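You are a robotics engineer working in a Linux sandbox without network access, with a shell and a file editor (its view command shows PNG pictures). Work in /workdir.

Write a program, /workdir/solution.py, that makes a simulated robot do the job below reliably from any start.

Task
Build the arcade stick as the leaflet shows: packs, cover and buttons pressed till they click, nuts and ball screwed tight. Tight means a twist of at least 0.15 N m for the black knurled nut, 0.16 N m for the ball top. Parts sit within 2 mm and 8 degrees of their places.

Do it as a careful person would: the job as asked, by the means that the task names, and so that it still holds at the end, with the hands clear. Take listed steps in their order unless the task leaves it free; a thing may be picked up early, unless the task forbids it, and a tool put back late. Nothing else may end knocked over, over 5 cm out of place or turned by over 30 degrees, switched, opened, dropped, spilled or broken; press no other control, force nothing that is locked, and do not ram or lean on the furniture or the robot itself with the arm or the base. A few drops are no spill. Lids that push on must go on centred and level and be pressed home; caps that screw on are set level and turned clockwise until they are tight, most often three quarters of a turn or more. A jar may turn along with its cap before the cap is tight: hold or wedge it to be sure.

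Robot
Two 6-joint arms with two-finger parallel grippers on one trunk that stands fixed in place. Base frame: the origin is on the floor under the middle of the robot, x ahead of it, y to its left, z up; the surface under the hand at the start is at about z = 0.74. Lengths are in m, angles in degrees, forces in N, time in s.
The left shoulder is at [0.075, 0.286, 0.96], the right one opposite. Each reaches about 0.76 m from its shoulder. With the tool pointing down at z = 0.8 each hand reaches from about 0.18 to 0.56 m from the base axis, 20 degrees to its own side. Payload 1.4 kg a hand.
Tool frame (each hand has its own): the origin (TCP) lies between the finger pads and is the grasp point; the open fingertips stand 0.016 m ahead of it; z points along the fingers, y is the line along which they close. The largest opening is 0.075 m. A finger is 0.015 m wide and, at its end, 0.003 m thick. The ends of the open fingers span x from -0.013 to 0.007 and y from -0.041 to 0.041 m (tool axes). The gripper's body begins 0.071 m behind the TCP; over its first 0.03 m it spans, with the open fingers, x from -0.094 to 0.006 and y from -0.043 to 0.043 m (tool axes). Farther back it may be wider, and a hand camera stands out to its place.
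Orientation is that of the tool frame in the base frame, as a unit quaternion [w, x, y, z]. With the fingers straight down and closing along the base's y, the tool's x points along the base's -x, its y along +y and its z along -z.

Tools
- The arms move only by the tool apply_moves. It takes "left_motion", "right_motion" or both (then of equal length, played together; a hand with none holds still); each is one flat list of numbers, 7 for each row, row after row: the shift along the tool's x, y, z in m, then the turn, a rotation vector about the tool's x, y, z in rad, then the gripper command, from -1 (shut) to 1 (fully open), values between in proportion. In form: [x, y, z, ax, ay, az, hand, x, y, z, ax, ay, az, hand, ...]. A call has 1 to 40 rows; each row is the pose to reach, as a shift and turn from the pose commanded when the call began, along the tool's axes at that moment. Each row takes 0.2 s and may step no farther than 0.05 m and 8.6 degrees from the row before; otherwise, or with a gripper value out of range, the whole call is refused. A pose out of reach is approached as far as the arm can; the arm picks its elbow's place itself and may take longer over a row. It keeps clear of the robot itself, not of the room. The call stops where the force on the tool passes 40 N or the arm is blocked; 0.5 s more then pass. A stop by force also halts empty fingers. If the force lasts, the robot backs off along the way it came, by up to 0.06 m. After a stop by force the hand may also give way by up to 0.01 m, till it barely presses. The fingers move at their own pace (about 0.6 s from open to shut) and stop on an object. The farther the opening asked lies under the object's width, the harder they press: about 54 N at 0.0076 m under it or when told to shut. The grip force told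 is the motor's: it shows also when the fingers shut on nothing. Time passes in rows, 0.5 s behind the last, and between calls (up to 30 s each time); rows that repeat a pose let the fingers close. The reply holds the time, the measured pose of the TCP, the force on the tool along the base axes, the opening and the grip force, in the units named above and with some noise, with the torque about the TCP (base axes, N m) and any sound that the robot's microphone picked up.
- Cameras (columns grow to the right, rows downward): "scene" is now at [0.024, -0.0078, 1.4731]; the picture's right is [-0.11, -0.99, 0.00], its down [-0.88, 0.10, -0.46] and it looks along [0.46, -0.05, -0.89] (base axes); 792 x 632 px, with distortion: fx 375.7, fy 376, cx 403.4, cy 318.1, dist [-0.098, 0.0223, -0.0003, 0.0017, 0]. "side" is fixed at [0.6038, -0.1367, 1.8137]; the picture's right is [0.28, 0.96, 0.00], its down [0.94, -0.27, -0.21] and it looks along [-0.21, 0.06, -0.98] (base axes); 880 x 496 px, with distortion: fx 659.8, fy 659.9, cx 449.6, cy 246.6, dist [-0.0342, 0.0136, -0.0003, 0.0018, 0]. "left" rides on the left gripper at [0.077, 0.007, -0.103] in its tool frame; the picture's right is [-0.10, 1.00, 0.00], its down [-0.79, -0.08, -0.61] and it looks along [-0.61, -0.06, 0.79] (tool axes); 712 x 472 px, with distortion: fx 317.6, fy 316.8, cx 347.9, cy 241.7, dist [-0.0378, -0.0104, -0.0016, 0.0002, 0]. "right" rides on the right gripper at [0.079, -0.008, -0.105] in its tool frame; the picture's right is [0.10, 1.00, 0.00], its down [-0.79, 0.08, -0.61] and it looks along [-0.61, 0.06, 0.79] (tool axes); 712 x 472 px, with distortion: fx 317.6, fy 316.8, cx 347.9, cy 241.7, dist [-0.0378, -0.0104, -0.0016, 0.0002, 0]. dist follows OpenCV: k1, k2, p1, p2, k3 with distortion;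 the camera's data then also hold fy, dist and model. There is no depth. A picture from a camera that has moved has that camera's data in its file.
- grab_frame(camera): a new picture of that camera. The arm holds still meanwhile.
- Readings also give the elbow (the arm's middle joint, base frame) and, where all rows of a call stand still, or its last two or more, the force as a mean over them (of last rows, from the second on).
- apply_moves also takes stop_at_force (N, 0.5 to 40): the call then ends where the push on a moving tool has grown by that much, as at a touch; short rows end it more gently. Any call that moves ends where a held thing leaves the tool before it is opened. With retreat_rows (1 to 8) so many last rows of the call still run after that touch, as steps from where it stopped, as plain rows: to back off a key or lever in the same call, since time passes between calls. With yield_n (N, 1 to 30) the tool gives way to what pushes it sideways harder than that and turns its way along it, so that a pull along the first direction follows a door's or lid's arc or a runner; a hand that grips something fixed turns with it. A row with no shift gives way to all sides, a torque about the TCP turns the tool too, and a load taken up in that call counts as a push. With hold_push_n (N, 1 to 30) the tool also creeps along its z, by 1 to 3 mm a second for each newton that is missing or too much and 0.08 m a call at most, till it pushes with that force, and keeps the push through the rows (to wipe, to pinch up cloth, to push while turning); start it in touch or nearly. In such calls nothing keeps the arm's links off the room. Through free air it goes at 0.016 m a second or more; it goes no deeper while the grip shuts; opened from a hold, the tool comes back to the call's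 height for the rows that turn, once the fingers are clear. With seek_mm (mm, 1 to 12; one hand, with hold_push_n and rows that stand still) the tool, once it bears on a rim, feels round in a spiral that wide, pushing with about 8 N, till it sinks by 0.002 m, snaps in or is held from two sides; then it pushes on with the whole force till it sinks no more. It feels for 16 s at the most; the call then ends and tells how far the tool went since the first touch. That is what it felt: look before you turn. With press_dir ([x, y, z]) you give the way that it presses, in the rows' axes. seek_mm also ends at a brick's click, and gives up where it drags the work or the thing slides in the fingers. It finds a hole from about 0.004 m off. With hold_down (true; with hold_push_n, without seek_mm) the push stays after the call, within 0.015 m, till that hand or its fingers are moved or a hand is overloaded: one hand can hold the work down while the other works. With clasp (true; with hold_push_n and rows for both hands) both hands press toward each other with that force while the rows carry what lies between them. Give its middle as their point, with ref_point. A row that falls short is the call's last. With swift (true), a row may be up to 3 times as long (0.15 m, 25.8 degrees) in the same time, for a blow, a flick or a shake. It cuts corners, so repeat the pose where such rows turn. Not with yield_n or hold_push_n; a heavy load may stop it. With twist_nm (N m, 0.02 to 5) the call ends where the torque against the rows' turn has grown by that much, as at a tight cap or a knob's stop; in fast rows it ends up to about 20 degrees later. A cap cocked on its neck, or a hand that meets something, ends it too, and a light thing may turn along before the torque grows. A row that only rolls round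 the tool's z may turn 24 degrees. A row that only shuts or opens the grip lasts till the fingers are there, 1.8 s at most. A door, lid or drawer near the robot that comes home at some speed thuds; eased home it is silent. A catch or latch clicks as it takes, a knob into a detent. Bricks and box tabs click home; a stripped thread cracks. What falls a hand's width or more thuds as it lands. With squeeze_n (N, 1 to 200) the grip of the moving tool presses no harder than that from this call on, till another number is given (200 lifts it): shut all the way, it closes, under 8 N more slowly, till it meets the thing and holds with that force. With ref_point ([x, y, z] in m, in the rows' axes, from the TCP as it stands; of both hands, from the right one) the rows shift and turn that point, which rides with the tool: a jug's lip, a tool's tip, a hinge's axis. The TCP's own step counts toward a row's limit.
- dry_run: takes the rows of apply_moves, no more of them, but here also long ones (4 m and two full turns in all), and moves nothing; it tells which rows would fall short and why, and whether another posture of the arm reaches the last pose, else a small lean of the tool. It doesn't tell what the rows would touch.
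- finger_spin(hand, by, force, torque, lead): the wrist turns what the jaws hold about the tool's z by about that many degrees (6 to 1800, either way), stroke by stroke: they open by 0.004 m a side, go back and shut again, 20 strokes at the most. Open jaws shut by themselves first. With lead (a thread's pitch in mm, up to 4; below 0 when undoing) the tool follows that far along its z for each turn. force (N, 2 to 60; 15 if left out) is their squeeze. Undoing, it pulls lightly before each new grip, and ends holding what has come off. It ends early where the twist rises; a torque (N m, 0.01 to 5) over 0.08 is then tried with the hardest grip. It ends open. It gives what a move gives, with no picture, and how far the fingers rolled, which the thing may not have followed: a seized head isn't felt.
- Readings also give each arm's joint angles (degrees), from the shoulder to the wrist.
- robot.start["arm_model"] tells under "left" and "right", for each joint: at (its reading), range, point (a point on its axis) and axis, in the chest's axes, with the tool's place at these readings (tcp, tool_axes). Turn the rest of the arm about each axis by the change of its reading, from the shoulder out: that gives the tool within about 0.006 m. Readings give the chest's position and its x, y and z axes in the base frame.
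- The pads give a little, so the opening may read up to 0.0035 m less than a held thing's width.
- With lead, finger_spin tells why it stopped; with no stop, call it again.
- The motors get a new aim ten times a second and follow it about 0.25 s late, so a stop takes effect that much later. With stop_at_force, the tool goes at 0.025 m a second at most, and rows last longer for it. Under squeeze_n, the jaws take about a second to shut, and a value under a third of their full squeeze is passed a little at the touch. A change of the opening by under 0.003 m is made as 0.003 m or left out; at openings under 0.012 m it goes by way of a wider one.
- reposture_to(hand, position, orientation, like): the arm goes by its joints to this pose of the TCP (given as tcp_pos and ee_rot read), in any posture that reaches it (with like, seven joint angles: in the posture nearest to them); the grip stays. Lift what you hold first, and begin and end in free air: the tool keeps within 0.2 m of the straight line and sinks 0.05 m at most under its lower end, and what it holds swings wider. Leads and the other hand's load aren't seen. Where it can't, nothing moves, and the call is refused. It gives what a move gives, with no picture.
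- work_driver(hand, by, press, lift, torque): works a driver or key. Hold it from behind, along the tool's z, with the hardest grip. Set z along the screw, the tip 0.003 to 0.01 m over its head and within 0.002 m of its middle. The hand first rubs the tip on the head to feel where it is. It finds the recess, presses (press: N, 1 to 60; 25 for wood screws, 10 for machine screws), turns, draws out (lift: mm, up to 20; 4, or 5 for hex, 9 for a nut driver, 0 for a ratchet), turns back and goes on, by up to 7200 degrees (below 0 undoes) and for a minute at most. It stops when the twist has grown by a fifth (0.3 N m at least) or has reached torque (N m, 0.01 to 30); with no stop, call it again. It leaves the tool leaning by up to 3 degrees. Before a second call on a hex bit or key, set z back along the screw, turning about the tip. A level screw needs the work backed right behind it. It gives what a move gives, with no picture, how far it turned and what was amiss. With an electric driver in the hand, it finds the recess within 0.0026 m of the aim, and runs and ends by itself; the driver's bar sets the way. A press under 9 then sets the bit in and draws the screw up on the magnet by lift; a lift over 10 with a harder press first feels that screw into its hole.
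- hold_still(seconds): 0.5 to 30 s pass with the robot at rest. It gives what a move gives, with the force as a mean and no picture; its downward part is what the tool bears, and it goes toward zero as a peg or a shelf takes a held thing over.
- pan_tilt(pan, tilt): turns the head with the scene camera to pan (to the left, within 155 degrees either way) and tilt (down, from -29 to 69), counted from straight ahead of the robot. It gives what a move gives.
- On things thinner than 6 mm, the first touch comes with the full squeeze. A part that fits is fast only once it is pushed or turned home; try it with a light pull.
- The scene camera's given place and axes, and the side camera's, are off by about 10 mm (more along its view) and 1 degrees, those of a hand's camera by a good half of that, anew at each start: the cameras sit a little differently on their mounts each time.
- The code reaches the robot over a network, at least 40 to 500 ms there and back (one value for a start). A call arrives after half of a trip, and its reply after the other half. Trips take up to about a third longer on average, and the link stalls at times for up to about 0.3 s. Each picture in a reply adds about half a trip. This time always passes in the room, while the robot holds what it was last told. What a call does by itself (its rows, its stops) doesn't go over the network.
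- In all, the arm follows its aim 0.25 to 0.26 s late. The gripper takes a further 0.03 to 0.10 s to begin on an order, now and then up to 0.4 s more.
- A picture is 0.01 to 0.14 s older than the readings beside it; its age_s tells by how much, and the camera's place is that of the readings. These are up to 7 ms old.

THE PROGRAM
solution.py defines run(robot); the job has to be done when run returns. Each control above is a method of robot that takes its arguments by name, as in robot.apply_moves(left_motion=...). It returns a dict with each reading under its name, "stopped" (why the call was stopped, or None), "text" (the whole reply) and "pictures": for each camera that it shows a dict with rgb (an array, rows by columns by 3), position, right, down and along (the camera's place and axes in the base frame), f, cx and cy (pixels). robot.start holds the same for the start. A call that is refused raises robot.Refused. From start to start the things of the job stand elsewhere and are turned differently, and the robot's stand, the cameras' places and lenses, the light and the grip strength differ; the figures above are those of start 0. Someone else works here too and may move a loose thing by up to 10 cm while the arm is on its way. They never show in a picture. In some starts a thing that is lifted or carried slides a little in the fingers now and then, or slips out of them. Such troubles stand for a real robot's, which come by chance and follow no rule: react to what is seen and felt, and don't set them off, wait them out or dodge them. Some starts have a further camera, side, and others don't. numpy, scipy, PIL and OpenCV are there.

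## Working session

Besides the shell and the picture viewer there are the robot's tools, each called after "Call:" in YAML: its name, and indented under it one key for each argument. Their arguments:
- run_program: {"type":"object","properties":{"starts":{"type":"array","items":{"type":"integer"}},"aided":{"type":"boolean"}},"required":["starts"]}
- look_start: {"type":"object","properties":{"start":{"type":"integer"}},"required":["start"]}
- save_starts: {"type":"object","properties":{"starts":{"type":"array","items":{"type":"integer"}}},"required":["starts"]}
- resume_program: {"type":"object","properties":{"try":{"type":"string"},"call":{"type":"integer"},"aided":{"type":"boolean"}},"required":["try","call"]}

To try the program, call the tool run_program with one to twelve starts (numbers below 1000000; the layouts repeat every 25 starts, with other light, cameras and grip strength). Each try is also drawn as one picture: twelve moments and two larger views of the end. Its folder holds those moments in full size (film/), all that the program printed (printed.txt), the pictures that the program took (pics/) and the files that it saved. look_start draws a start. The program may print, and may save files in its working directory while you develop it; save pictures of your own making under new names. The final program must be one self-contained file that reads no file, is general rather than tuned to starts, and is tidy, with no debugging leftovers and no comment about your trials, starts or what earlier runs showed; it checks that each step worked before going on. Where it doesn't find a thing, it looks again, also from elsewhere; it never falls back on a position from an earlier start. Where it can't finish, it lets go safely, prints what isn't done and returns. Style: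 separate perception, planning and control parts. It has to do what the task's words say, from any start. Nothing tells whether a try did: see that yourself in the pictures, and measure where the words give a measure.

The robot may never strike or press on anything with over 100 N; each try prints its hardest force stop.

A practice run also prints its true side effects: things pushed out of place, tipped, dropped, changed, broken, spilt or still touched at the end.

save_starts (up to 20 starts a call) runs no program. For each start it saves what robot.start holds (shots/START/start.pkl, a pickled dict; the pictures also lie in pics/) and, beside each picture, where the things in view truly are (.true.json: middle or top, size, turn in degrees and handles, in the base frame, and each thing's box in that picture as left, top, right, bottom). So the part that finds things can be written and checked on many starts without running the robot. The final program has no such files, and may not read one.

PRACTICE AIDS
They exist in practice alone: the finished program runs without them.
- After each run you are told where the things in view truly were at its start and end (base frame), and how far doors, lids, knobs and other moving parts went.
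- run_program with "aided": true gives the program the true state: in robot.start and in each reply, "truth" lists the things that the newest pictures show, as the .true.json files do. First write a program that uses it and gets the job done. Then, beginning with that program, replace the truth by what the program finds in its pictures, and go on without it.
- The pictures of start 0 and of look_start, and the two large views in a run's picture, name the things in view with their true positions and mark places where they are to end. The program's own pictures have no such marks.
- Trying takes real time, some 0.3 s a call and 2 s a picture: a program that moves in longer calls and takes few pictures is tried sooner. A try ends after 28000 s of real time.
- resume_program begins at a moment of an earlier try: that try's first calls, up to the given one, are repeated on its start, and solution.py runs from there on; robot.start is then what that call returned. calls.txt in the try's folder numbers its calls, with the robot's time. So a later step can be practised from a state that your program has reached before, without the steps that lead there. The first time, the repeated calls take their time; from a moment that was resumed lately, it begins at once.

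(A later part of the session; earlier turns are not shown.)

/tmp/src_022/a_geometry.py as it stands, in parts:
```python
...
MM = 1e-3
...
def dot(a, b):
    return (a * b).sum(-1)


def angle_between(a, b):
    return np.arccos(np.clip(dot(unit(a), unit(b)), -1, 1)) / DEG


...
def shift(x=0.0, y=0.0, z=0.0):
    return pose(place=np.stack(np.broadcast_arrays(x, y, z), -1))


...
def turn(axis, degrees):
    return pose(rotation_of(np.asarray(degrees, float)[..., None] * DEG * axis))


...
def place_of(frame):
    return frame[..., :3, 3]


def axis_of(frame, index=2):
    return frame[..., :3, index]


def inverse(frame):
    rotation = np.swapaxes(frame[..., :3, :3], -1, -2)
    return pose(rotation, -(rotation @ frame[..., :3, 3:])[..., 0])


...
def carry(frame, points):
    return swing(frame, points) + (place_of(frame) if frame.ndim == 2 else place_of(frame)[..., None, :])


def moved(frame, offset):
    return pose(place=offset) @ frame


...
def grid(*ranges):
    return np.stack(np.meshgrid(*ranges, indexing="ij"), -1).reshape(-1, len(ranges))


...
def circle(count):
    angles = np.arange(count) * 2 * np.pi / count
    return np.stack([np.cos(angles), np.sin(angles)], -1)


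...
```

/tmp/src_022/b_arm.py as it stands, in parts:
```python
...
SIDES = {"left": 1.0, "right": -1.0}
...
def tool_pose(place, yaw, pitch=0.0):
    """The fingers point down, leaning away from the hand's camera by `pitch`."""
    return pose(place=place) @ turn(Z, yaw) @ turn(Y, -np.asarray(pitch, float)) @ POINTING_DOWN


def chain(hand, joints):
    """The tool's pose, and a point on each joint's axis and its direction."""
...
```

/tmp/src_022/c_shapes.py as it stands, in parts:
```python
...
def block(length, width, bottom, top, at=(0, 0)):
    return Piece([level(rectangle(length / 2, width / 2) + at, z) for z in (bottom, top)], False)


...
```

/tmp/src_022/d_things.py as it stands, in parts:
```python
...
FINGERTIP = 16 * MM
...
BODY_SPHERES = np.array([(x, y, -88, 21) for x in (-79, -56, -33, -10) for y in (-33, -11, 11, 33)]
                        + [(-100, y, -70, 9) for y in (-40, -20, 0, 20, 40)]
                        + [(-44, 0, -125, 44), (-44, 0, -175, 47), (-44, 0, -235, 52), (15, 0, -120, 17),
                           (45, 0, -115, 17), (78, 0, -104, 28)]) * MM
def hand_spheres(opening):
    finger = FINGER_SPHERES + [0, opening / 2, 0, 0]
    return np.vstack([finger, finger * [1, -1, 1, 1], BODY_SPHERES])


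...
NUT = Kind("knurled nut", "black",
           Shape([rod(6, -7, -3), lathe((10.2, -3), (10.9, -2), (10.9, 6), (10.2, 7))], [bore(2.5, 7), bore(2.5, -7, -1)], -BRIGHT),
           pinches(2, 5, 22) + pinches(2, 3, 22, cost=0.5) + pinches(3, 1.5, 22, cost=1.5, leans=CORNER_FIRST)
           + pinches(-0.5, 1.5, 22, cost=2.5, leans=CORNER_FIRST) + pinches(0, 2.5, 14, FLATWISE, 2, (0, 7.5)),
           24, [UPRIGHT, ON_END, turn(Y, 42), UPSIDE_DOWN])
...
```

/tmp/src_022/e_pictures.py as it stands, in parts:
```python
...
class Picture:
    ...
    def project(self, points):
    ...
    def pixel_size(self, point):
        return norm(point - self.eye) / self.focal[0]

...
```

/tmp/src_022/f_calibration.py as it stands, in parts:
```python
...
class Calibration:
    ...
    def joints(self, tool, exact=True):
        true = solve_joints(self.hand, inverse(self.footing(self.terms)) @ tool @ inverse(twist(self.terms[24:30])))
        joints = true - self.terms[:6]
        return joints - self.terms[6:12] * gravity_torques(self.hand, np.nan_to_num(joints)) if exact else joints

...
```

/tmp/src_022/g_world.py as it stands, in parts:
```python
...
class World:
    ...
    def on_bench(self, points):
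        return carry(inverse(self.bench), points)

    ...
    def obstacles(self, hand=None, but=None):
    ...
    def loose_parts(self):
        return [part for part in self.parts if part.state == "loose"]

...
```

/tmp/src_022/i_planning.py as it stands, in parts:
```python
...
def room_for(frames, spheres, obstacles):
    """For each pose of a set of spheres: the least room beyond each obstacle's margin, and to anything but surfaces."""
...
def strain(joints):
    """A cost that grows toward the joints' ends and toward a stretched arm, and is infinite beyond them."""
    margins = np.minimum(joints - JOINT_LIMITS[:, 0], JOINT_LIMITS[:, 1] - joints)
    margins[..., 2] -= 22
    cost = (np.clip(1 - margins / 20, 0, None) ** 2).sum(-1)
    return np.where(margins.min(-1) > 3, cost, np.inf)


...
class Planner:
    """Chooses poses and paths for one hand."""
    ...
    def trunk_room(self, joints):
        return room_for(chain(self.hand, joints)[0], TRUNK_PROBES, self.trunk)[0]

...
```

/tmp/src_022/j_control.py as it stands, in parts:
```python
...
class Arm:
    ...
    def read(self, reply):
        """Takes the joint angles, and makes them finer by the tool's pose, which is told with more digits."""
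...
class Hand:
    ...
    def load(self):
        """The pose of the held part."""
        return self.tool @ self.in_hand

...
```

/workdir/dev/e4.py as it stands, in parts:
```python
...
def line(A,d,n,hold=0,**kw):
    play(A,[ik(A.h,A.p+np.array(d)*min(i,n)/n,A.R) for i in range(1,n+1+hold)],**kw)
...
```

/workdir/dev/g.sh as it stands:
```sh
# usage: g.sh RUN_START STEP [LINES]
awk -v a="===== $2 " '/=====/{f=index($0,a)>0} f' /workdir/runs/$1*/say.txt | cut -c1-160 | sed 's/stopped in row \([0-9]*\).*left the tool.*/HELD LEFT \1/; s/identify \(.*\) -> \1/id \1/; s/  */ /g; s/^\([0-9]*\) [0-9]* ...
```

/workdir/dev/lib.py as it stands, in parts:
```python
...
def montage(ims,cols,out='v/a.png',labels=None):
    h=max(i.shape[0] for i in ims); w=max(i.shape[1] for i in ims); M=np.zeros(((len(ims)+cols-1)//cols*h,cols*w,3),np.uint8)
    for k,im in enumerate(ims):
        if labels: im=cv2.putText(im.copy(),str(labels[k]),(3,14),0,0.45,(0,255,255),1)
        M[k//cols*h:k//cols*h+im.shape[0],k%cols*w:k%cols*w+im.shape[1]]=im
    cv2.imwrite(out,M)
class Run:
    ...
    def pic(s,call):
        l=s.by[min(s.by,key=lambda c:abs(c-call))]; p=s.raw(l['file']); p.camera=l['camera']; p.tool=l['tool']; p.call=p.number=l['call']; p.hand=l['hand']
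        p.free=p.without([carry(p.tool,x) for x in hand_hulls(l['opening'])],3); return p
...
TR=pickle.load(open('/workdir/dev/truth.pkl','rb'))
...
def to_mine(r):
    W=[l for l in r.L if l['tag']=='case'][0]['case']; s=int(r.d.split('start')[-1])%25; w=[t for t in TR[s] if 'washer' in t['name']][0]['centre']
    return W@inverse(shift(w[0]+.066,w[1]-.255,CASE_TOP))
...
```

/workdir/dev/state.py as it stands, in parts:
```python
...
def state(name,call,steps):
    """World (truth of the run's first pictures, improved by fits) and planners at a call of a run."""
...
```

```bash
cd /workdir; cat src/c_shapes.py src/e_pictures.py
```

```text
# ======================================================================================================================
# Shapes
# ======================================================================================================================

BRIGHT = np.ones(3) / 3
SMOOTH, CREASE, MARK = range(3)
EDGE = np.dtype([("point", float, 3), ("tangent", float, 3), ("outward", float, 3), ("faces", float, (2, 3)),
                 ("tint", float, 3), ("sort", int), ("piece", int)])


def edge_samples(starts, ends, spacing, **fields):
    """Points along straight edges, each with the fields of its edge."""
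    starts, ends = np.reshape(starts, (-1, 3)), np.reshape(ends, (-1, 3))
    counts = np.maximum(1, np.round(norm(ends - starts) / spacing)).astype(int)
    edges = np.zeros(len(starts), EDGE)
    edges["point"], edges["tangent"], edges["piece"] = starts, ends - starts, -1
    for name, value in fields.items():
        edges[name] = value
    edges = np.repeat(edges, counts)
    edges["point"] += edges["tangent"] * np.concatenate([(np.arange(n) + 0.5) / n for n in counts])[:, None]
    edges["tangent"] = unit(edges["tangent"])
    return edges


def rectangle(half_x, half_y):
    return np.array([[1, 1], [-1, 1], [-1, -1], [1, -1]]) * [half_x, half_y]


def level(outline, z):
    return np.c_[outline, np.full(len(outline), z)] * MM


def mark(outline, z, tint, facing=1, spacing=3):
    """The border of a hole or label (mm) on a level face. `tint` weighs the colours that are stronger inside it."""
    starts = level(outline, z)
    ends = np.roll(starts, -1, 0)
    return edge_samples(starts, ends, spacing * MM, outward=unit(np.cross(ends - starts, Z)), faces=facing * Z,
                        tint=tint, sort=MARK)


class Piece:
    """A convex solid, given as level outlines from the bottom up."""

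    def __init__(self, rings, is_round):
        self.rings, self.is_round = np.array(rings), is_round
        self.corners = self.rings.reshape(-1, 3)
        self.following = np.roll(self.rings, -1, 1)
        self.walls = unit(np.cross((self.following - self.rings)[:-1], np.diff(self.rings, axis=0)))
        self.normals = np.vstack([self.walls.reshape(-1, 3), Z, -Z])
        self.offsets = (self.corners @ self.normals.T).max(0)
        self.middle = (self.corners.max(0) + self.corners.min(0)) / 2
        self.half = np.ptp(self.corners, axis=0) / 2

    def edges(self, spacing):
        cap = np.broadcast_to(Z, self.walls[:1].shape)
        tiers = np.concatenate([-cap, self.walls, cap])
        starts = np.concatenate([self.rings, self.rings[:-1]])
        ends = np.concatenate([self.following, self.rings[1:]])
        faces = np.concatenate([np.stack([tiers[:-1], tiers[1:]], -2),
                                np.stack([np.roll(self.walls, 1, 1), self.walls], -2)]).reshape(-1, 2, 3)
        sort = np.where(angle_between(faces[:, 0], faces[:, 1]) > 50, CREASE, SMOOTH)
        return edge_samples(starts, ends, spacing, faces=faces, outward=unit(faces.sum(1)), sort=sort)

    def crossing(self, eyes, points):
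        """Whether each line of sight meets the solid, and at what share of the way to its point."""
        rate = (points - eyes) @ self.normals.T
        share = (self.offsets - 0.1 * MM - eyes @ self.normals.T) / np.where(abs(rate) < 1e-9, 1e-9, rate)
        enters, leaves = np.where(rate < 0, share, -np.inf).max(-1), np.where(rate > 0, share, np.inf).min(-1)
        return enters < leaves, enters

    def distance(self, points):
        """From the box or cylinder round the solid; below zero inside it."""
        points = abs(points - self.middle)
        if self.is_round:
            beyond = np.stack([np.hypot(points[..., 0], points[..., 1]), points[..., 2]], -1) - self.half[1:]
        else:
            beyond = points - self.half
        return norm(np.maximum(beyond, 0)) + np.minimum(beyond.max(-1), 0)


class Globe(Piece):
    def distance(self, points):
        return norm(points) - norm(self.corners).max()


def lathe(*profile, sort=Piece):
    """A turned piece, from pairs of radius and height in mm."""
    return sort([level(circle(32) * radius, z) for radius, z in profile], True)


def ball(radius, foot):
    angles = np.linspace(np.arccos(-foot / radius), 174 * DEG, 14)
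    return lathe(*zip(radius * np.sin(angles), -radius * np.cos(angles)), sort=Globe)


def rod(radius, bottom, top):
    return lathe((radius, bottom), (radius, top))


def block(length, width, bottom, top, at=(0, 0)):
    return Piece([level(rectangle(length / 2, width / 2) + at, z) for z in (bottom, top)], False)


class Shape:
    """Convex pieces and marks, with the edges that a camera can see of them."""

    def __init__(self, pieces, marks=(), tint=(0, 0, 0), spacing=3):
        self.pieces, self.tint = list(pieces), np.array(tint, float)
        edges = [piece.edges(spacing * MM) for piece in self.pieces]
        for index, own in enumerate(edges):
            own["piece"] = index
        self.edges = np.concatenate(edges + list(marks))
        self.corners = np.vstack([piece.corners for piece in self.pieces] or [self.edges["point"]])
        self.radius = norm(self.corners).max()

    def untinted(self):
        shape = copy.copy(self)
        shape.tint = np.zeros(3)
        return shape

    def seen_from(self, eye):
        """The edges in view. Those of the outline take the shape's tint."""
        facing = dot(self.edges["faces"], (eye - self.edges["point"])[:, None]) > 0
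        facing |= ~self.edges["faces"].any(-1)
        outline = facing[:, 0] != facing[:, 1]
        chosen = outline | (facing[:, 0] & (self.edges["sort"] != SMOOTH))
        edges, outline = self.edges[chosen], outline[chosen]
        hidden = np.zeros(len(edges), bool)
        for index, piece in enumerate(self.pieces if len(self.pieces) > 1 else ()):
            meets, share = piece.crossing(eye, edges["point"])
            meets &= edges["piece"] != index
            hidden |= meets & (share < 0.999)
            outline &= ~meets
        edges["tint"][outline] = self.tint
        edges["sort"][outline] = MARK
        return edges[~hidden]

    def distance(self, points):
        return np.min([piece.distance(points) for piece in self.pieces], 0)

    def depth(self, frame):
        """How far the shape reaches below its origin when it is turned like `frame`."""
        return -(frame[..., 2, :3] @ self.corners.T).min(-1)


# ======================================================================================================================
# Perception: pictures and edge fitting
# ======================================================================================================================

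LINEAR_LIGHT = ((np.arange(256) / 255.0) ** 2.2).astype(np.float32)
DARK_NOISE = 0.004
CLEAR_EDGE = 0.035


def sample(image, pixels, mode=cv2.INTER_LINEAR, border=cv2.BORDER_REPLICATE):
    pixels = np.asarray(pixels, np.float32)
    flat = pixels.reshape(-1, pixels.shape[-2], 2) if pixels.ndim > 2 else pixels[None]
    if not flat.size:
        return np.zeros(pixels.shape[:-1] + image.shape[2:], image.dtype)
    return cv2.remap(image, flat, None, mode, borderMode=border).reshape(pixels.shape[:-1] + image.shape[2:])


class Picture:
    """One picture, the pose of its camera, and which of its pixels show the scene unhindered."""

    def __init__(self, data):
        self.rgb = np.ascontiguousarray(data["rgb"], np.uint8)
        axes = np.array([data["right"], data["down"], data["along"]]).T
        self.told = pose(Rotation.from_matrix(axes).as_matrix(), data["position"])
        self.camera = self.told
        self.focal = np.array([data["f"], data.get("fy", data["f"])])
        self.centre = np.array([data["cx"], data["cy"]])
        self.lens = np.array(data.get("dist", np.zeros(5)), float)
        self.light = cv2.GaussianBlur(LINEAR_LIGHT[self.rgb], (0, 0), 0.7)
        self.free = np.zeros(self.rgb.shape[:2], np.uint8)
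        self.free[4:-4, 4:-4] = 1

    @property
    def eye(self):
        return place_of(self.camera)

    def project(self, points):
        local = (points - self.eye) @ self.camera[:3, :3]
        flat = np.clip(local[..., :2] / np.maximum(local[..., 2:], 1e-3), -20, 20)
        x, y = np.clip(flat[..., 0], -1.6, 1.6), np.clip(flat[..., 1], -1.6, 1.6)
        square = np.minimum(x * x + y * y, 2.6)
        k1, k2, p1, p2 = self.lens[:4]
        skew = np.stack([2 * p1 * x * y + p2 * (square + 2 * x * x), p1 * (square + 2 * y * y) + 2 * p2 * x * y], -1)
        return (flat * (1 + k1 * square + k2 * square ** 2)[..., None] + skew) * self.focal + self.centre

    def rays(self, pixels):
        matrix = np.array([[self.focal[0], 0, self.centre[0]], [0, self.focal[1], self.centre[1]], [0, 0, 1]])
        flat = cv2.undistortPointsIter(np.array(pixels, float).reshape(-1, 1, 2), matrix, self.lens, None, None,
                                       (cv2.TERM_CRITERIA_COUNT, 20, 0))[:, 0]
        return unit(swing(self.camera, np.c_[flat, np.ones(len(flat))]))

    def on_level(self, pixels, z):
        rays = self.rays(pixels)
        return self.eye + rays * ((z - self.eye[2]) / np.minimum(rays[:, 2], -0.02))[:, None]

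    def pixel_size(self, point):
        return norm(point - self.eye) / self.focal[0]

    def is_free(self, pixels, free=None):
        return sample(self.free if free is None else free, pixels, cv2.INTER_NEAREST, cv2.BORDER_CONSTANT) > 0

    def without(self, hulls, margin=2):
        """The free pixels, less those that the given convex pieces cover."""
        free = self.free.copy()
        for hull in hulls:
            hull = hull[(hull - self.eye) @ axis_of(self.camera) > 0.005]
            if len(hull) > 2:
                outline = cv2.convexHull(np.round(self.project(hull)).astype(np.int32))
                cv2.fillConvexPoly(free, outline, 0)
                cv2.polylines(free, [outline], True, 0, 2 * margin)
        return free

    def edge_lines(self, shape, frame):
        """The shape's edges in view, their points, their pixels and the outward direction across each."""
        edges = shape.seen_from(carry(inverse(frame), self.eye))
        local = edges["point"] + 0.1 * MM * np.stack([0 * edges["point"], edges["tangent"], edges["outward"]])
        points = carry(frame, local)
        pixels, along, outward = self.project(points)
        across = unit(along - pixels)[:, ::-1] * [1, -1]
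        across *= np.where(dot(outward - pixels, across) < 0, -1, 1)[:, None]
        return edges, points[0], pixels, across

    def edge_strength(self, edges, pixels, across, steps):
        """The change of colour at each half-pixel step across each edge, and its contrast of the expected sort."""
        steps = np.r_[steps[0] - [1, 0.5], steps, steps[-1] + [0.5, 1]]
        line, along = pixels[:, None] + steps[:, None] * across[:, None], across[:, None, ::-1] * [1, -1]
        profile = (sample(self.light, line - along) + sample(self.light, line) + sample(self.light, line + along)) / 3
        inside, outside = profile[:, :-4], profile[:, 4:]
        return norm(inside - outside), contrast_of(inside, outside, edges["tint"][:, None])

    def find_edges(self, edges, pixels, across, reach):
        """How far from each predicted pixel the edge lies, and how clear it is, from 0 to 1."""
        steps = np.arange(-reach - 0.5, reach + 0.51, 0.5)
        strength, contrast = self.edge_strength(edges, pixels, across, steps)
        before, middle, after = strength[:, :-2], strength[:, 1:-1], strength[:, 2:]
        contrast = np.where((middle >= before) & (middle > after), np.maximum(contrast[:, 1:-1], 0), 0)
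        best = (np.sqrt(contrast) * np.exp(-(steps[1:-1] / reach) ** 2)).argmax(1)
        rows = np.arange(len(best))
        before, middle, after, contrast = (values[rows, best] for values in (before, middle, after, contrast))
        offsets = steps[best + 1] + np.clip(0.25 * (before - after) / np.minimum(before - 2 * middle + after, -1e-9), -0.5, 0.5)
        return offsets, clearness(contrast)


def contrast_of(inside, outside, tints):
    """The contrast in the sense of each tint; without a tint, in either sense of brightness."""
    fall = np.log((inside + DARK_NOISE) / (outside + DARK_NOISE))
    return np.where(tints.any(-1), dot(fall, tints), abs(fall.mean(-1)))


def clearness(contrast):
    contrast = np.maximum(contrast - CLEAR_EDGE, 0)
    return contrast / (contrast + 2 * CLEAR_EDGE)


@dataclass
class Fit:
    frame: np.ndarray
    information: np.ndarray
    support: float
    count: int
    evidence: float = 0.0


def offset_of(frame, reference):
    """The shift and the turn, both in the outer axes, that take `reference` to `frame`."""
    return np.concatenate([place_of(frame) - place_of(reference), untwist(frame @ inverse(reference))[..., 3:]], -1)


def nudged(frame, step):
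    return pose(rotation_of(step[3:]) @ frame[:3, :3], place_of(frame) + step[:3])


def belief(shifts, turns, axes=np.eye(4)):
    """An information matrix from spreads in mm and degrees along the axes of a frame."""
    spreads = np.r_[np.broadcast_to(shifts, 3) * MM, np.broadcast_to(turns, 3) * DEG]
    both = np.kron(np.eye(2), axes[:3, :3])
    return both @ np.diag(spreads ** -2.0) @ both.T


def fit_pose(shape, views, frame, prior, expected=None, reaches=(5, 3, 2, 2)):
    """Pulls a shape onto the edges in `views`, pairs of a picture and its free pixels, against a prior."""
    expected = frame if expected is None else expected
    for reach in reaches:
        slopes, misses, clears, outer = [], [], [], []
        for picture, free in views:
            edges, points, pixels, across = picture.edge_lines(shape, frame)
            shown = picture.is_free(pixels, free)
            if shown.sum() < 4:
                continue
            edges, points, pixels, across = edges[shown], points[shown], pixels[shown], across[shown]
            offsets, clear = picture.find_edges(edges, pixels, across, reach)
            slope = dot(picture.project(points + 1e-5 * np.eye(3)[:, None]) - pixels, across).T / 1e-5
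            slopes.append(np.c_[slope, np.cross(points - place_of(frame), slope)])
            misses.append(offsets)
            clears.append(clear)
            outer.append((edges["sort"] == MARK) & ((edges["piece"] >= 0) | (not shape.pieces)))
        if not slopes:
            return Fit(frame, np.zeros((6, 6)), 0.0, 0)
        slopes, misses, clears, outer = map(np.concatenate, (slopes, misses, clears, outer))
        worth = np.where(outer, 1, 0.6)
        step, strayed = np.zeros(6), offset_of(frame, expected)
        for tolerance in (reach, reach / 2, reach / 4, reach / 4):
            trust = worth * clears / (1 + ((misses - slopes @ step) / tolerance) ** 2) ** 2 / max(1.0, reach / 3) ** 2
            information = slopes.T @ (slopes * trust[:, None])
            step = np.linalg.solve(information + prior, slopes.T @ (trust * misses) - prior @ strayed)
        frame = nudged(frame, step)
    agreement = clears * np.exp(-0.5 * ((misses - slopes @ step) / 0.7) ** 2)
    evidence = 0.4 + (agreement - np.where(outer, 0.4, 0.2)).sum() / (outer.sum() + 5)
    return Fit(frame, information, worth @ agreement / worth.sum(), len(misses), evidence)


def scrutiny(shape, picture, free, frame):
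    """Evidence that is strict enough to rank rival poses: an edge must run the right way, and none counts twice."""
    edges, _, pixels, across = picture.edge_lines(shape, frame)
    outer = (edges["sort"] == MARK) & (edges["piece"] >= 0)
    counted = picture.is_free(pixels, free) & (outer | (norm(pixels[:, None] - pixels[outer]) > 2.8).all(1))
    offsets, clear = picture.find_edges(edges, pixels, across, 2)
    found = pixels + offsets[:, None] * across
    square, askew = (contrast_of(sample(picture.light, found - way), sample(picture.light, found + way), edges["tint"]) ** 2
                     for way in (across, across[:, ::-1] * [1, -1]))
    agreement = clear * np.exp(-0.5 * (offsets / 0.7) ** 2) * (square / (square + askew + 1e-9)) ** 3
    shown = outer[counted].sum()
    return min(0.4, 0.5 * shown / outer.sum()) + (agreement - np.where(outer, 0.4, 0.2))[counted].sum() / (shown + 5)


def best_shift(shape, picture, free, frame, reach, stride=2.0):
    """Slides the shape's edges over the picture; gives the best score and the pose that goes with it."""
    edges, _, pixels, across = picture.edge_lines(shape, frame)
    every = max(1, len(edges) // 70)
    edges, pixels, across = edges[::every], pixels[::every], across[::every]
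    steps = np.arange(-(reach // stride), reach // stride + 1) * stride
    shifts = grid(steps, steps)
    places = pixels + shifts[:, None]
    spread = max(1.0, 0.7 * stride) * across
    inside, outside = sample(picture.light, places - spread), sample(picture.light, places + spread)
    contrast = contrast_of(inside, outside, edges["tint"]) * np.where(edges["tint"].any(1), 1, 0.5)
    shown = picture.is_free(places, free)
    scores = (np.clip(contrast, -0.1, 0.6) * shown).sum(1) / np.maximum(shown.sum(1), 0.5 * len(edges) + 1)
    best = scores.argmax()
    return scores[best], slid(picture, frame, shifts[best])


def slid(picture, frame, pixels):
    """The pose swung round the camera so that it shows that many pixels farther on."""
    origin = picture.project(place_of(frame))
    old, new = picture.rays([origin, origin + pixels])
    return moved(frame, (new - old) * norm(place_of(frame) - picture.eye))
```

```bash
cd /workdir; cat dev/t_dry4.py; head -50 dev/t_dry.py; python3 - <<'E'
import pickle
d=pickle.load(open('/workdir/dev/dry.pkl','rb')); print(type(d),len(d)); print(d[0] if isinstance(d,list) else d.keys())
E
cat dev/logonly.py dev/devhead.py dev/build.py
```

```text
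exec(open('dev/t_dry3.py').read().split("S0=")[0])
F=hand_spheres(.05)[:2*len(FINGER_SPHERES)]/MM
F=F[F[:,3]>0][::1]
PF=carry(T,F[:,:3]*MM)/MM
B0=np.array([(-75,30,-80,25),(-15,30,-80,25),(-44,0,-125,44),(-44,0,-175,40),(-44,0,-235,35),(30,0,-115,17),(80,0,-112,24)],float)
p0=np.r_[B0.ravel(),160,790,862,430,25,60,300,60,880,1040,10]
def dist(p,detail=False):
    s=p[:-11].reshape(-1,4); s=np.vstack([s,s[:2]*[1,-1,1,1]]); c=p[-11:]; P=np.concatenate([carry(T,s[:,:3]*MM)/MM,PF],1); r=np.r_[s[:,3],F[:,3]]
    d=np.stack([boxd(P,np.array([-200,-c[3],c[1]]),np.array([c[0],c[3],c[2]]))-c[4],cyl(P,c[5:7],c[7],c[8],c[9])-c[10]],-1)-r[:,None]
    return d if detail else d.reshape(len(T),-1).min(1)
y=np.where(bad,-1,1)
def res(p,w): return np.r_[np.sqrt(2*np.logaddexp(0,-y*dist(p)/w)+1e-9),(p-p0)/15]
p=p0.copy()
for w in (6,3,1.5):
    p=least_squares(res,p,args=(w,),loss='soft_l1',max_nfev=25).x; d=dist(p); print(w,'missed bad',(bad&(d>0)).sum(),'false',(~bad&(d<0)).sum(),bad.sum(),np.sort(d[bad])[-8:])
print(p[:-11].reshape(-1,4),p[-11:]); D=dist(p,True)
import collections; print(collections.Counter(tuple(map(int,np.unravel_index(x.argmin(),x.shape))) for x in D[bad]))
exec(open('dev/lib.py').read())
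import re,collections
D=[]
for s in (1,2,3,5,6):
    L=pickle.load(open(f'runs/013_start{s}/log.pkl','rb')); D+=[dict(l,s=s) for l in L if l['tag']=='dry']
print(len(D))
C=collections.Counter(); ex={}
for d in D:
    k=re.sub(r'-?[\d.]+','#',d['text']); C[k]+=1; ex[k]=d
for k,n in C.most_common(25): print(n,ex[k]['s'],ex[k]['q'],repr(ex[k]['text'][:600]))
print('-----')
for d in D:
    if 'joint' in d['text'] or "can't take" in d['text']: print(d['s'],d['hand'],d['q'],d['text'][30:120])
R=[]
for d in D:
    if 'joint' in d['text'] or "can't take" in d['text']: continue
    T=chain('left',d['q'])[0]; m=re.search(r'short by ([\d.]+) m and ([\d.]+)',d['text'])
    R.append((d['q'],T,'body' in d['text'],float(m.group(1)) if m else 0,d['s']))
pickle.dump(R,open('dev/dry.pkl','wb'))
<class 'list'> 1631
(array([-28.48601264,  24.10789984, 130.63889475,  29.55030435,
       100.19450471, -46.93694687]), array([[-0.93289084,  0.32778739, -0.14923175,  0.24118216],
       [ 0.31189106,  0.94245962,  0.12039036,  0.4678014 ],
       [ 0.18010734,  0.06576701, -0.9814459 ,  0.77590314],
       [ 0.        ,  0.        ,  0.        ,  1.        ]]), False, 0, 1)
_seated=Builder.is_seated
def is_seated(s,part,*a):
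    ok=_seated(s,part,*a); say('SEATED' if ok else 'NOT SEATED',part.kind.name); tell(part); return ok
Builder.is_seated=is_seated
ATTEMPTS=5
CAP=2400
import os,pickle,time,re,traceback,sys
np.set_printoptions(precision=2,suppress=True,linewidth=190)
NOW=[0]; LOG=[]; NCALL=[0]; TRUTH=[None]
def note(tag,**kw):
    if 'picture' in kw:
        p=kw.pop('picture'); kw.update(camera=p.camera,told=p.told,tool=getattr(p,'tool',None)); p.number=NCALL[0]
    LOG.append(dict(tag=tag,call=NCALL[0],cpu=time.process_time(),**kw))
    if tag=='say': 
        with open('say.txt','a') as f: f.write('%d %.0fs %s\n'%(NCALL[0],NOW[0],kw['text']))
def say(*a): note('say',text=' '.join(str(x) for x in a))
def dump(): pickle.dump(LOG,open('log.pkl','wb'))
CAP=1e9
class Capped(BaseException): pass
class Counted:
    def __init__(s,r): s.r=r; s.start=r.start; s.Refused=r.Refused
    def __getattr__(s,n):
        def f(**kw):
            if NOW[0]>CAP: raise Capped()
            NCALL[0]+=1; r=getattr(s.r,n)(**kw); NOW[0]=r.get('t',NOW[0])
            if 'truth' in r and n=='grab_frame': LOG.append(dict(tag='truth',call=NCALL[0],truth=r['truth'])); TRUTH[0]=r['truth']
            extra=[l for l in r.get('text','').split('\n') if not re.match(r'(t:|stops so far|left_|right_|chest|head |(left|right) joints allow)',l)]
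            if n!='grab_frame' and (extra or r.get('stopped')): say('   >>',n,r.get('stopped'),' | '.join(e for e in extra if not r.get('stopped') or r['stopped'] not in e)[:400])
            return r
        return f
PU=np.array([MM]*3+[DEG]*3)
START=int(re.search(r'start(\d+)',os.getcwd()).group(1)) if 'start' in os.getcwd() else 0
NAMES={'lever':LEVER,'sleeve':SLEEVE,'washer':WASHER,'battery':BATTERY,'encoder':ENCODER,'cover':COVER,'nut':NUT,'ball':BALL,**{c+' button':k for c,k in BUTTONS.items()}}
def kind_of(n): return ([k for s,k in NAMES.items() if s in n]+[None])[0]
def tell(part):
    if TRUTH[0]: say('  truth',[(t['centre'],t['yaw'],t['tilt']) for t in TRUTH[0] if kind_of(t['name']) is part.kind and norm(np.array(t['centre'])-place_of(part.frame))<.04])
def watch(hand,part):
    if TRUTH[0] and part.turned>1700: hand.robot.grab_frame(camera=hand.name); NOPIC.append(NCALL[0]); note('extra'); tell(part)
NOPIC=[]
_carry=Builder.carry_out
def carry_out(s,step):
    say('=====',LEAFLET_STEPS.index(step),step.kind.name,'cpu %.0f'%time.process_time()); dump(); _carry(s,step); say('  done',step.kind.name,'fast',s.mounted[step].is_fast)
Builder.carry_out=carry_out
_persist=Builder.persist
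def persist(s,action,*a):
    try: ok=_persist(s,action,*a)
    except Exception: traceback.print_exc(); say('CRASH',traceback.format_exc()); s.crew.recover(); ok=False
    if not ok: say('GAVE UP',action.__name__)
    return ok or bool(a)
Builder.persist=persist
def main(robot): Builder(robot).build()
def run(robot):
    robot=Counted(robot)
    try: main(robot)
    except Capped: say('CAPPED'); print('capped')
    except Exception: traceback.print_exc(); say('CRASH',traceback.format_exc())
    say('END cpu %.0f'%time.process_time()); dump()
import glob,sys
# usage: build.py [final | extra files...]
src=''.join(open(f).read() for f in sorted(glob.glob('/workdir/src/[a-z]_*.py')))
if sys.argv[1:]==['final']:
    src=''.join(l for l in src.splitlines(True) if not l.rstrip().endswith('# dev'))
else:
    src+='\n'+open('/workdir/dev/devhead.py').read()+''.join('\n'+open(f).read() for f in sys.argv[1:])
open('/workdir/solution.py','w').write(src.rstrip()+'\n'); compile(src,'solution.py','exec'); print(len(src.splitlines()),'lines')
```

```bash
cd /workdir; cat > /tmp/a5.py <<'E'
exec(open('dev/state.py').read())
R=pickle.load(open('dev/dry.pkl','rb'))
Q=np.array([x[0] for x in R]); bad=np.array([x[2] for x in R]); T=np.array([x[1] for x in R])
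class C: hand='left'
pl=Planner(None,C); room=pl.trunk_room(Q)+.015
low=(T[:,2,3]<.80)&(T[:,0,3]<.27)&(T[:,1,3]<.25)
for a in range(-12,24,3):
    m=(room>=a*MM)&(room<(a+3)*MM); print(a,m.sum(),bad[m].sum(),'| low',(m&low).sum(),bad[m&low].sum())
for name,call,steps in (('023_start398',205,5),('021_start385',140,4)):
    r,W,PL=state(name,call,steps)
    nut=[p for p in W.loose_parts() if p.kind is NUT and p.frame[2,2]<.9][0]
    M=to_mine(r); print(W.on_bench(place_of(nut.frame))/MM,[ (W.on_bench(carry(M,np.array(t['centre'])))/MM,t['yaw'],t.get('tilt')) for t in TR[int(name[-3:])%25] if 'nut' in t['name']])
E
python3 /tmp/a5.py; grep -rn "(-100" /tmp/src_02*/d_things.py | head -2; ls /tmp/src_* -d; ls runs | awk -F_ '{print $1}' | uniq -c | tr '\n' ' '
```

```text
-12 25 20 | low 2 2
-9 40 29 | low 10 9
-6 35 26 | low 4 4
-3 39 25 | low 6 5
0 37 23 | low 6 4
3 49 33 | low 8 4
6 50 22 | low 4 2
9 62 15 | low 11 1
12 75 5 | low 10 0
15 80 0 | low 9 0
18 73 0 | low 7 0
21 79 0 | low 9 0
[-185.18   91.34  -48.36] [(array([-141.,   60.,  -43.]), -90.0, 0), (array([-184.,   92.,  -48.]), -48.0, 46)]
[-190.27   77.72  -48.39] [(array([-169.,  -32.,  -43.]), -93.0, 0), (array([-189.,   77.,  -49.]), 129.0, 43)]
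/tmp/src_021/d_things.py:40:                        + [(-100, y, -70, 9) for y in (-40, -20, 0, 20, 40)]
/tmp/src_022/d_things.py:40:                        + [(-100, y, -70, 9) for y in (-40, -20, 0, 20, 40)]
/tmp/src_014
/tmp/src_017
/tmp/src_018
/tmp/src_018run
/tmp/src_021
/tmp/src_022
/tmp/src_old
      1 003       1 004       4 005       1 006       1 007       2 008       1 009      12 010      12 011      12 012       5 013      12 014       1 016       1 017      12 018       1 020      12 021      12 022      12 023 
```

```bash
cd /workdir; cat > /tmp/a6.py <<'E'
exec(open('dev/lib.py').read())
ims=[]
for name in ('022_start386','022_start388','022_start390','022_start393'):
    r=Run(name)
    for b in [l for l in r.L if l['tag']=='bore']:
        l=r.by.get(b['call'])
        if l is None or b['frame'][2,3]<.84: continue
        o='left' if l['hand']=='right' else 'right'
        pl=[x for x in r.L if x['tag']=='play' and x['hand']==o and x['call']<l['call']][-1]
        lk=[x for x in r.looks if x['hand']==o and x['call']<l['call']][-1]
        T=chain(o,pl['joints'])[0]@inverse(chain(o,lk['joints'])[0])@lk['tool']
        p=r.pic(l['call']); im=(255*(p.rgb/255.)**.7).astype(np.uint8)[...,::-1].copy()
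        box=block(100,86,-101,-71,(-44,0)).corners; px=p.project(carry(T,box)).round().astype(int)
        for i,j in ((0,1),(1,2),(2,3),(3,0),(4,5),(5,6),(6,7),(7,4),(0,4),(1,5),(2,6),(3,7)): cv2.line(im,tuple(px[i].tolist()),tuple(px[j].tolist()),(0,255,0),1)
        for s in BODY_SPHERES[16:21]:
            c=carry(T,s[:3]); cv2.circle(im,tuple(p.project(c).round().astype(int).tolist()),int(s[3]/p.pixel_size(c)),(255,0,255),1)
        ims.append(im); break
montage(ims,2)
E
python3 /tmp/a6.py
```

```text
(no output)
```

View /workdir/v/a.png

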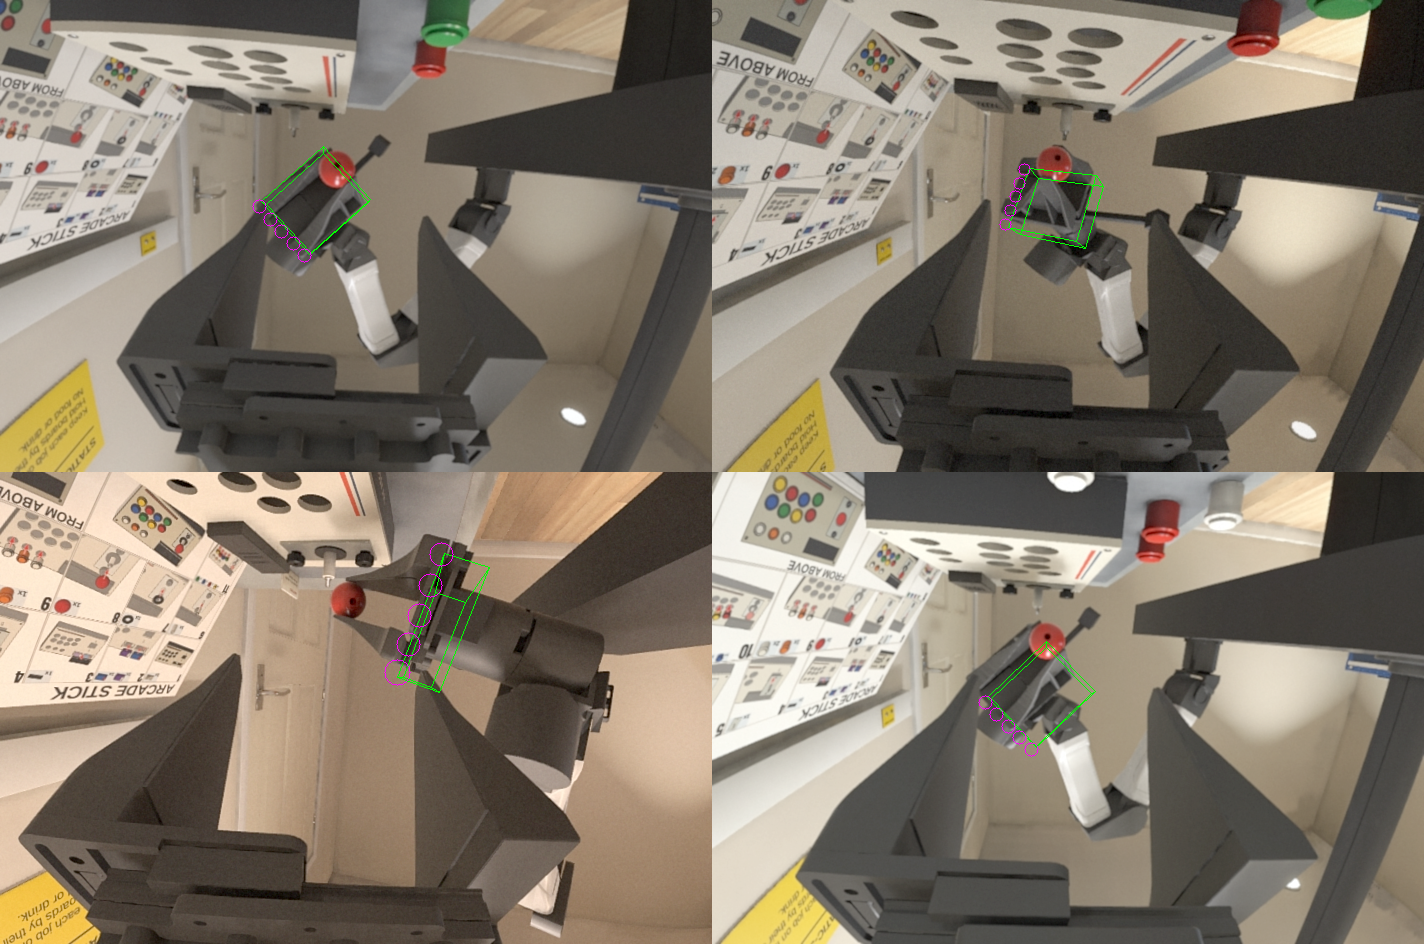

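```bash
cd /workdir; cat > /tmp/a7.py <<'E'
exec(open('dev/state.py').read())
k=int(sys.argv[1]); name,call,steps=(('023_start398',205,5),('021_start385',140,4))[k]
r,W,PL=state(name,call,steps)
nut=[p for p in W.loose_parts() if p.kind is NUT and p.frame[2,2]<.9][0]
pts=np.vstack([np.c_[circle(48)*rad,np.full(48,z)] for rad,z in [(10.2,-3),(10.2,7)]+[(10.9,z) for z in (-2,0,2,4,6)]])*MM
P=carry(nut.frame,pts); out=[]
for h in SIDES:
    pl=PL[h]
    yaw,pitch,roll=grid(np.r_[np.arange(-75,76,5),np.arange(110,251,5)],np.arange(-35,36,2.5),np.arange(-20,21,4)).T
    A=tool_pose(np.zeros(3),yaw,pitch)@turn(X,roll); keep=axis_of(A)[:,0]<-.05; A,yaw,pitch,roll=A[keep],yaw[keep],pitch[keep],roll[keep]
    along,dep=axis_of(A,1)@P.T,axis_of(A)@P.T
    cs=[]
    for s in (1,-1):
        t=s*along>(s*along).max(1,keepdims=True)-.3*MM; cs.append(P[np.where(t,dep,np.inf).argmin(1)])
    mid=(cs[0]+cs[1])/2; ahead=abs(dot(cs[0]-cs[1],axis_of(A)))/2; skew=angle_between(cs[0]-cs[1],axis_of(A,1)); side=abs(dot(cs[0]-cs[1],axis_of(A,0)))/2
    off=np.degrees(np.arcsin(abs(axis_of(A,1)@axis_of(nut.frame))))
    for bite in (-1,0,1,2,3):
      for sx in (-2,1,4):
        T=moved(A,mid)@shift(sx*MM,0,ahead+bite*MM-FINGERTIP)
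        J=pl.calibration.joints(T,exact=False); ok=np.flatnonzero(np.isfinite(strain(J)))
        tr=pl.trunk_room(J[ok])+.015; ok,tr=ok[tr>0],tr[tr>0]
        rm=room_for(moved(T[ok],1*MM*Z),hand_spheres(.028),W.obstacles(h,nut))[0]
        for i,t,m in zip(ok,tr,rm):
            if m>-.003: out.append((h=='left',yaw[i],pitch[i],roll[i],bite,sx,t/MM,m/MM,off[i],skew[i],side[i]/MM))
out=np.array(out); print(name,len(out))
for slack in (0,):
  for margin in (15,12,9,6):
    for b in (-1,0,1,2,3):
        m=(out[:,6]>margin)&(out[:,4]==b)&(out[:,7]>slack)
        if m.any(): print('margin',margin,'bite',b,m.sum(),out[m][(out[m][:,8]).argmin()].round(0))
E
(python3 /tmp/a7.py 0 > /tmp/o0 &  python3 /tmp/a7.py 1 > /tmp/o1; wait); cat /tmp/o0 /tmp/o1
```

```text
023_start398 5830
margin 15 bite -1 61 [  1.  50. -20.   4.  -1.   4.  16.   0.  28.   8.   1.]
margin 15 bite 0 22 [  1.  50. -18.   0.   0.   1.  15.   1.  31.   8.   1.]
margin 15 bite 1 8 [  1.  55. -18.   0.   1.   1.  16.   0.  33.  10.   1.]
margin 15 bite 2 1 [  1.  60. -20.   0.   2.   4.  16.   0.  36.  12.   2.]
margin 12 bite -1 92 [  1.  50. -18.   4.  -1.   1.  12.   1.  28.   8.   1.]
margin 12 bite 0 30 [  1.  50. -15.   0.   0.  -2.  12.   1.  31.   8.   1.]
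margin 12 bite 1 11 [  1.  50. -18.   0.   1.   1.  14.   0.  31.   8.   1.]
margin 12 bite 2 2 [  1.  55. -18.   0.   2.   4.  15.   0.  33.  10.   1.]
margin 9 bite -1 148 [  1.  35. -18.   4.  -1.   4.   9.   0.  20.   1.   0.]
margin 9 bite 0 62 [  1.  40. -18.   4.   0.   4.  10.   1.  23.   3.   0.]
margin 9 bite 1 18 [  1.  45. -15.   0.   1.  -2.  10.   0.  28.   8.   1.]
margin 9 bite 2 3 [  1.  50. -15.   0.   2.   4.  10.   1.  31.   8.   1.]
margin 6 bite -1 288 [  1.  30. -18.   8.  -1.   4.   7.   0.  15.   6.   1.]
margin 6 bite 0 132 [  1.  35. -18.   8.   0.   4.   7.   1.  18.   3.   1.]
margin 6 bite 1 46 [  1.  35. -15.   0.   1.   4.   6.   1.  23.   2.   0.]
margin 6 bite 2 10 [  1.  40. -15.   0.   2.   1.   7.   0.  26.   2.   0.]
021_start385 16862
margin 15 bite -1 38 [  1. -55. -15.   4.  -1.   4.  15.   1.  26.   6.   1.]
margin 15 bite 0 11 [  1. -55. -12.   8.   0.   1.  16.   0.  28.   8.   1.]
margin 15 bite 1 2 [  1. -60. -12.   8.   1.   4.  16.   0.  31.   8.   1.]
margin 12 bite -1 131 [  0. -25. -18.  -8.  -1.   4.  12.   0.   0.   1.   0.]
margin 12 bite 0 45 [  1. -50. -15.   4.   0.   4.  12.   1.  23.   2.   0.]
margin 12 bite 1 14 [  1. -55. -12.   8.   1.   4.  14.   0.  28.   8.   1.]
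margin 12 bite 2 1 [  1.  55. -35.   8.   2.   4.  13.   1.  35.  11.   1.]
margin 12 bite 3 1 [  1.  55. -35.   8.   3.   4.  13.   0.  35.  11.   1.]
margin 9 bite -1 349 [  0. -25. -18.  -8.  -1.   4.  12.   0.   0.   1.   0.]
margin 9 bite 0 179 [  0. -25. -15.  -8.   0.   4.   9.   5.   0.   1.   0.]
margin 9 bite 1 61 [  0. -20. -15.   0.   1.   4.  10.   1.   1.   1.   0.]
margin 9 bite 2 11 [  1. -55. -15.   0.   2.   1.  10.   1.  23.   3.   1.]
margin 9 bite 3 2 [  1.  55. -30.   8.   3.   4.  10.   0.  34.  11.   1.]
margin 6 bite -1 783 [  1. -25. -18.  -8.  -1.   4.   9.   0.   0.   1.   0.]
margin 6 bite 0 474 [  0. -15. -10.   4.   0.   4.   6.   1.   0.   0.   0.]
margin 6 bite 1 235 [  0. -25. -15.  -8.   1.  -2.   7.   1.   0.   1.   0.]
margin 6 bite 2 86 [  0. -25. -15.  -8.   2.   1.   7.   1.   0.   1.   0.]
margin 6 bite 3 21 [  0. -25. -15.  -8.   3.   4.   6.   3.   0.   1.   0.]
```

```bash
cd /workdir; for r in 014_start358 021_start380 022_start392; do echo "## $r"; bash dev/g.sh $r 3 60 | grep -B4 -A9 "HELD LEFT\|left the fingers" | head -26; done; cat > /tmp/a8.py <<'E'
exec(open('dev/lib.py').read())
for name,c in (('014_start358',187),('021_start380',105),('022_start392',123),('022_start387',42),('021_start381',654),('023_start404',138),('023_start408',122)):
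    r=Run(name); P=[l for l in r.L if l['tag']=='play' and c-4<=l['call']<=c]; W=[l for l in r.L if l['tag']=='case'][0]['case']; print(name,'case',place_of(W))
    for l in P: 
        print('  ',l['call'],len(l['aims']),place_of(chain(l['hand'],l['joints'])[0])/MM,'top aim',place_of(chain(l['hand'],l['aims'][:,:6])[0])[:,2].max().round(3),l['stopped'] and l['stopped'][:20])
E
python3 /tmp/a8.py
```

```text
## 014_start358
183 at grasp [ 3.34 -1.35 2.55 -0.38 -0.39 -0.38]
184 at grasp [ 3.37 -2.93 3.11 -0.43 -0.46 -0.47]
185 at grasp [ 3.53 -2.04 3.02 -0.28 -0.51 -0.29]
186 gripped 0.0079 56.8 0.009000000000000001
187 MISHAP the lever unit has left the fingers
188 >> apply_moves HELD LEFT 1
190 ===== 3 lever unit cpu 30
195 id lever unit views 1 score 2.92 tilt 0 slant 15 [-2.08 -3.37 0.31] [609.69 177.11 782.81]
197 id lever unit views 2 score 1.38 tilt 0 slant 50 [-0.06 -0.12 -0.52] [609.63 176.99 782.29]
197 take lever unit left cost 1.1 lean 23 width 0.009000000000000001 skew 0
199 id lever unit views 3 score 1.65 tilt 0 slant 44 [-0.02 0.02 0.14] [609.6 177.01 782.42]
200 at grasp [ 1.15 0.77 1.58 -0.04 -0.06 0.11]
201 at grasp [-0.44 0.47 0.73 -0.03 0.16 0.18]
202 gripped 0.0079 57.7 0.009000000000000001
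204 held lever unit evidence 1.09 (1.09) support 0.58 190 [ 0.42 0.01 -1.23 0.08 0.2 -0.05]
## 021_start380
99 take lever unit left cost 0.0 lean 0 width 0.009000000000000001 rough False
102 id lever unit views 2 rivals 0 score 1.92 tilt 1 slant 26 [-0.26 -0.85 0.02] [442.28 268.93 782.52]
103 at grasp [ 0.96 1.16 -0.21 0.19 -0.2 -0.02]
104 gripped 0.0081 59.0 0.009000000000000001
105 >> apply_moves HELD LEFT 3
105 MISHAP the left arm was stopped: HELD LEFT 3
108 ===== 3 lever unit cpu 15
115 id lever unit views 1 rivals 0 score 1.80 tilt 0 slant 24 [-0.48 -0.35 0.27] [441.18 270.58 782.77]
115 take lever unit left cost 0.0 lean 0 width 0.009000000000000001 rough False
118 id lever unit views 2 rivals 0 score 2.01 tilt 1 slant 27 [ 0.18 0.26 -0.2 ] [441.36 270.83 782.56]
119 at grasp [ 1.54 -0.83 0.13 -0.07 -0.3 -0.01]
120 gripped 0.0081 58.3 0.009000000000000001
122 held lever unit evidence 1.06 1.18 1.17 support 0.69 132 [ 0.28 -0.13 -0.31 -0.38 -0.36 0.08]
122 hover cost 0.0 lean 1
125 held lever unit evidence 1.02 1.02 1.00 support 0.59 132 [-0. -0.01 -0. -0.03 0.01 -0.03]
## 022_start392
116 at grasp [ 2.44 1.32 0.32 -0.25 -0.41 -0.12]
118 at grasp [-1.7 -0.46 -3.12 0.15 0.13 -0.14]
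120 at grasp [ 0.1 0.49 -2.93 -0. 0.09 -0. ]
122 gripped 0.0082 58.1 0.009000000000000001
123 >> apply_moves HELD LEFT 3
123 MISHAP the left arm was stopped: HELD LEFT 3
124 >> apply_moves HELD LEFT 1
126 ===== 3 lever unit cpu 17
133 id lever unit views 1 rivals 0 score 1.53 tilt 1 slant 34 [1.52 3.17 0.1 ] [495.39 111. 782.6 ]
133 take lever unit left cost 0.0 lean 1 width 0.009000000000000001 rough False
136 id lever unit views 2 rivals 0 score 2.15 tilt 1 slant 27 [-0.9 -2.45 -0.17] [494.49 108.55 782.43]
137 at grasp [-0.37 0.52 0.7 -0.06 -0.14 -0.14]
138 gripped 0.0082 58.0 0.009000000000000001
140 held lever unit evidence 1.23 1.34 1.33 support 0.75 146 [-0.78 -0.05 0.37 -0.12 0.38 -0.28]
140 hover cost 0.0 lean 0
143 held lever unit evidence 1.34 1.34 1.28 support 0.77 145 [-0.02 -0. 0.02 -0.05 -0.03 -0.08]
014_start358 case [ 0.55 -0.08  0.8 ]
   183 18 [614.09 166.1  810.1 ] top aim 0.843 None
   184 11 [614.11 164.5  810.69] top aim 0.818 None
   185 11 [614.28 165.41 810.6 ] top aim 0.818 None
   186 1 [614.78 166.   810.  ] top aim 0.809 None
   187 3 [616.11 165.6  847.8 ] top aim 0.858 None
021_start380 case [0.4  0.06 0.8 ]
   103 17 [445.88 273.7  804.  ] top aim 0.834 None
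   104 1 [445.   273.8  803.91] top aim 0.805 None
   105 3 [446.18 273.99 840.2 ] top aim 0.848 stopped in row 3 (le
022_start392 case [ 0.45 -0.1   0.8 ]
   120 11 [494.5 119.9 802.8] top aim 0.815 None
   122 1 [493.8 119.5 801.6] top aim 0.803 None
   123 3 [492.81 119.   837.4 ] top aim 0.848 stopped in row 3 (le
022_start387 case [ 0.52 -0.03  0.8 ]
   38 16 [578.11 290.6  783.7 ] top aim 0.806 None
   40 11 [578.7 289.7 781.7] top aim 0.789 None
   41 1 [578.7 289.7 781.6] top aim 0.782 None
   42 3 [578.92 290.1  815.7 ] top aim 0.829 stopped in row 3 (le
021_start381 case [0.41 0.01 0.8 ]
   652 17 [ 431.48 -417.39  769.5 ] top aim 0.8 None
   653 1 [ 431.19 -417.59  769.21] top aim 0.77 None
   654 3 [ 428.9  -415.6   802.71] top aim 0.811 stopped in row 3 (ri
023_start404 case [ 0.5 -0.1  0.8]
   134 17 [366.91 218.92 771.31] top aim 0.799 None
   135 1 [367.5  219.19 771.9 ] top aim 0.772 None
   136 3 [367.01 219.81 807.71] top aim 0.814 None
   138 30 [481.69 163.4  877.8 ] top aim 0.893 stopped in row 11 (l
023_start408 case [ 0.55 -0.07  0.8 ]
   118 16 [410.6  270.29 765.  ] top aim 0.793 None
   119 1 [410.6  270.19 765.09] top aim 0.767 None
   120 3 [410.49 270.21 799.61] top aim 0.808 None
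   122 23 [518.99 207.4  853.99] top aim 0.892 stopped in row 9 (le
```

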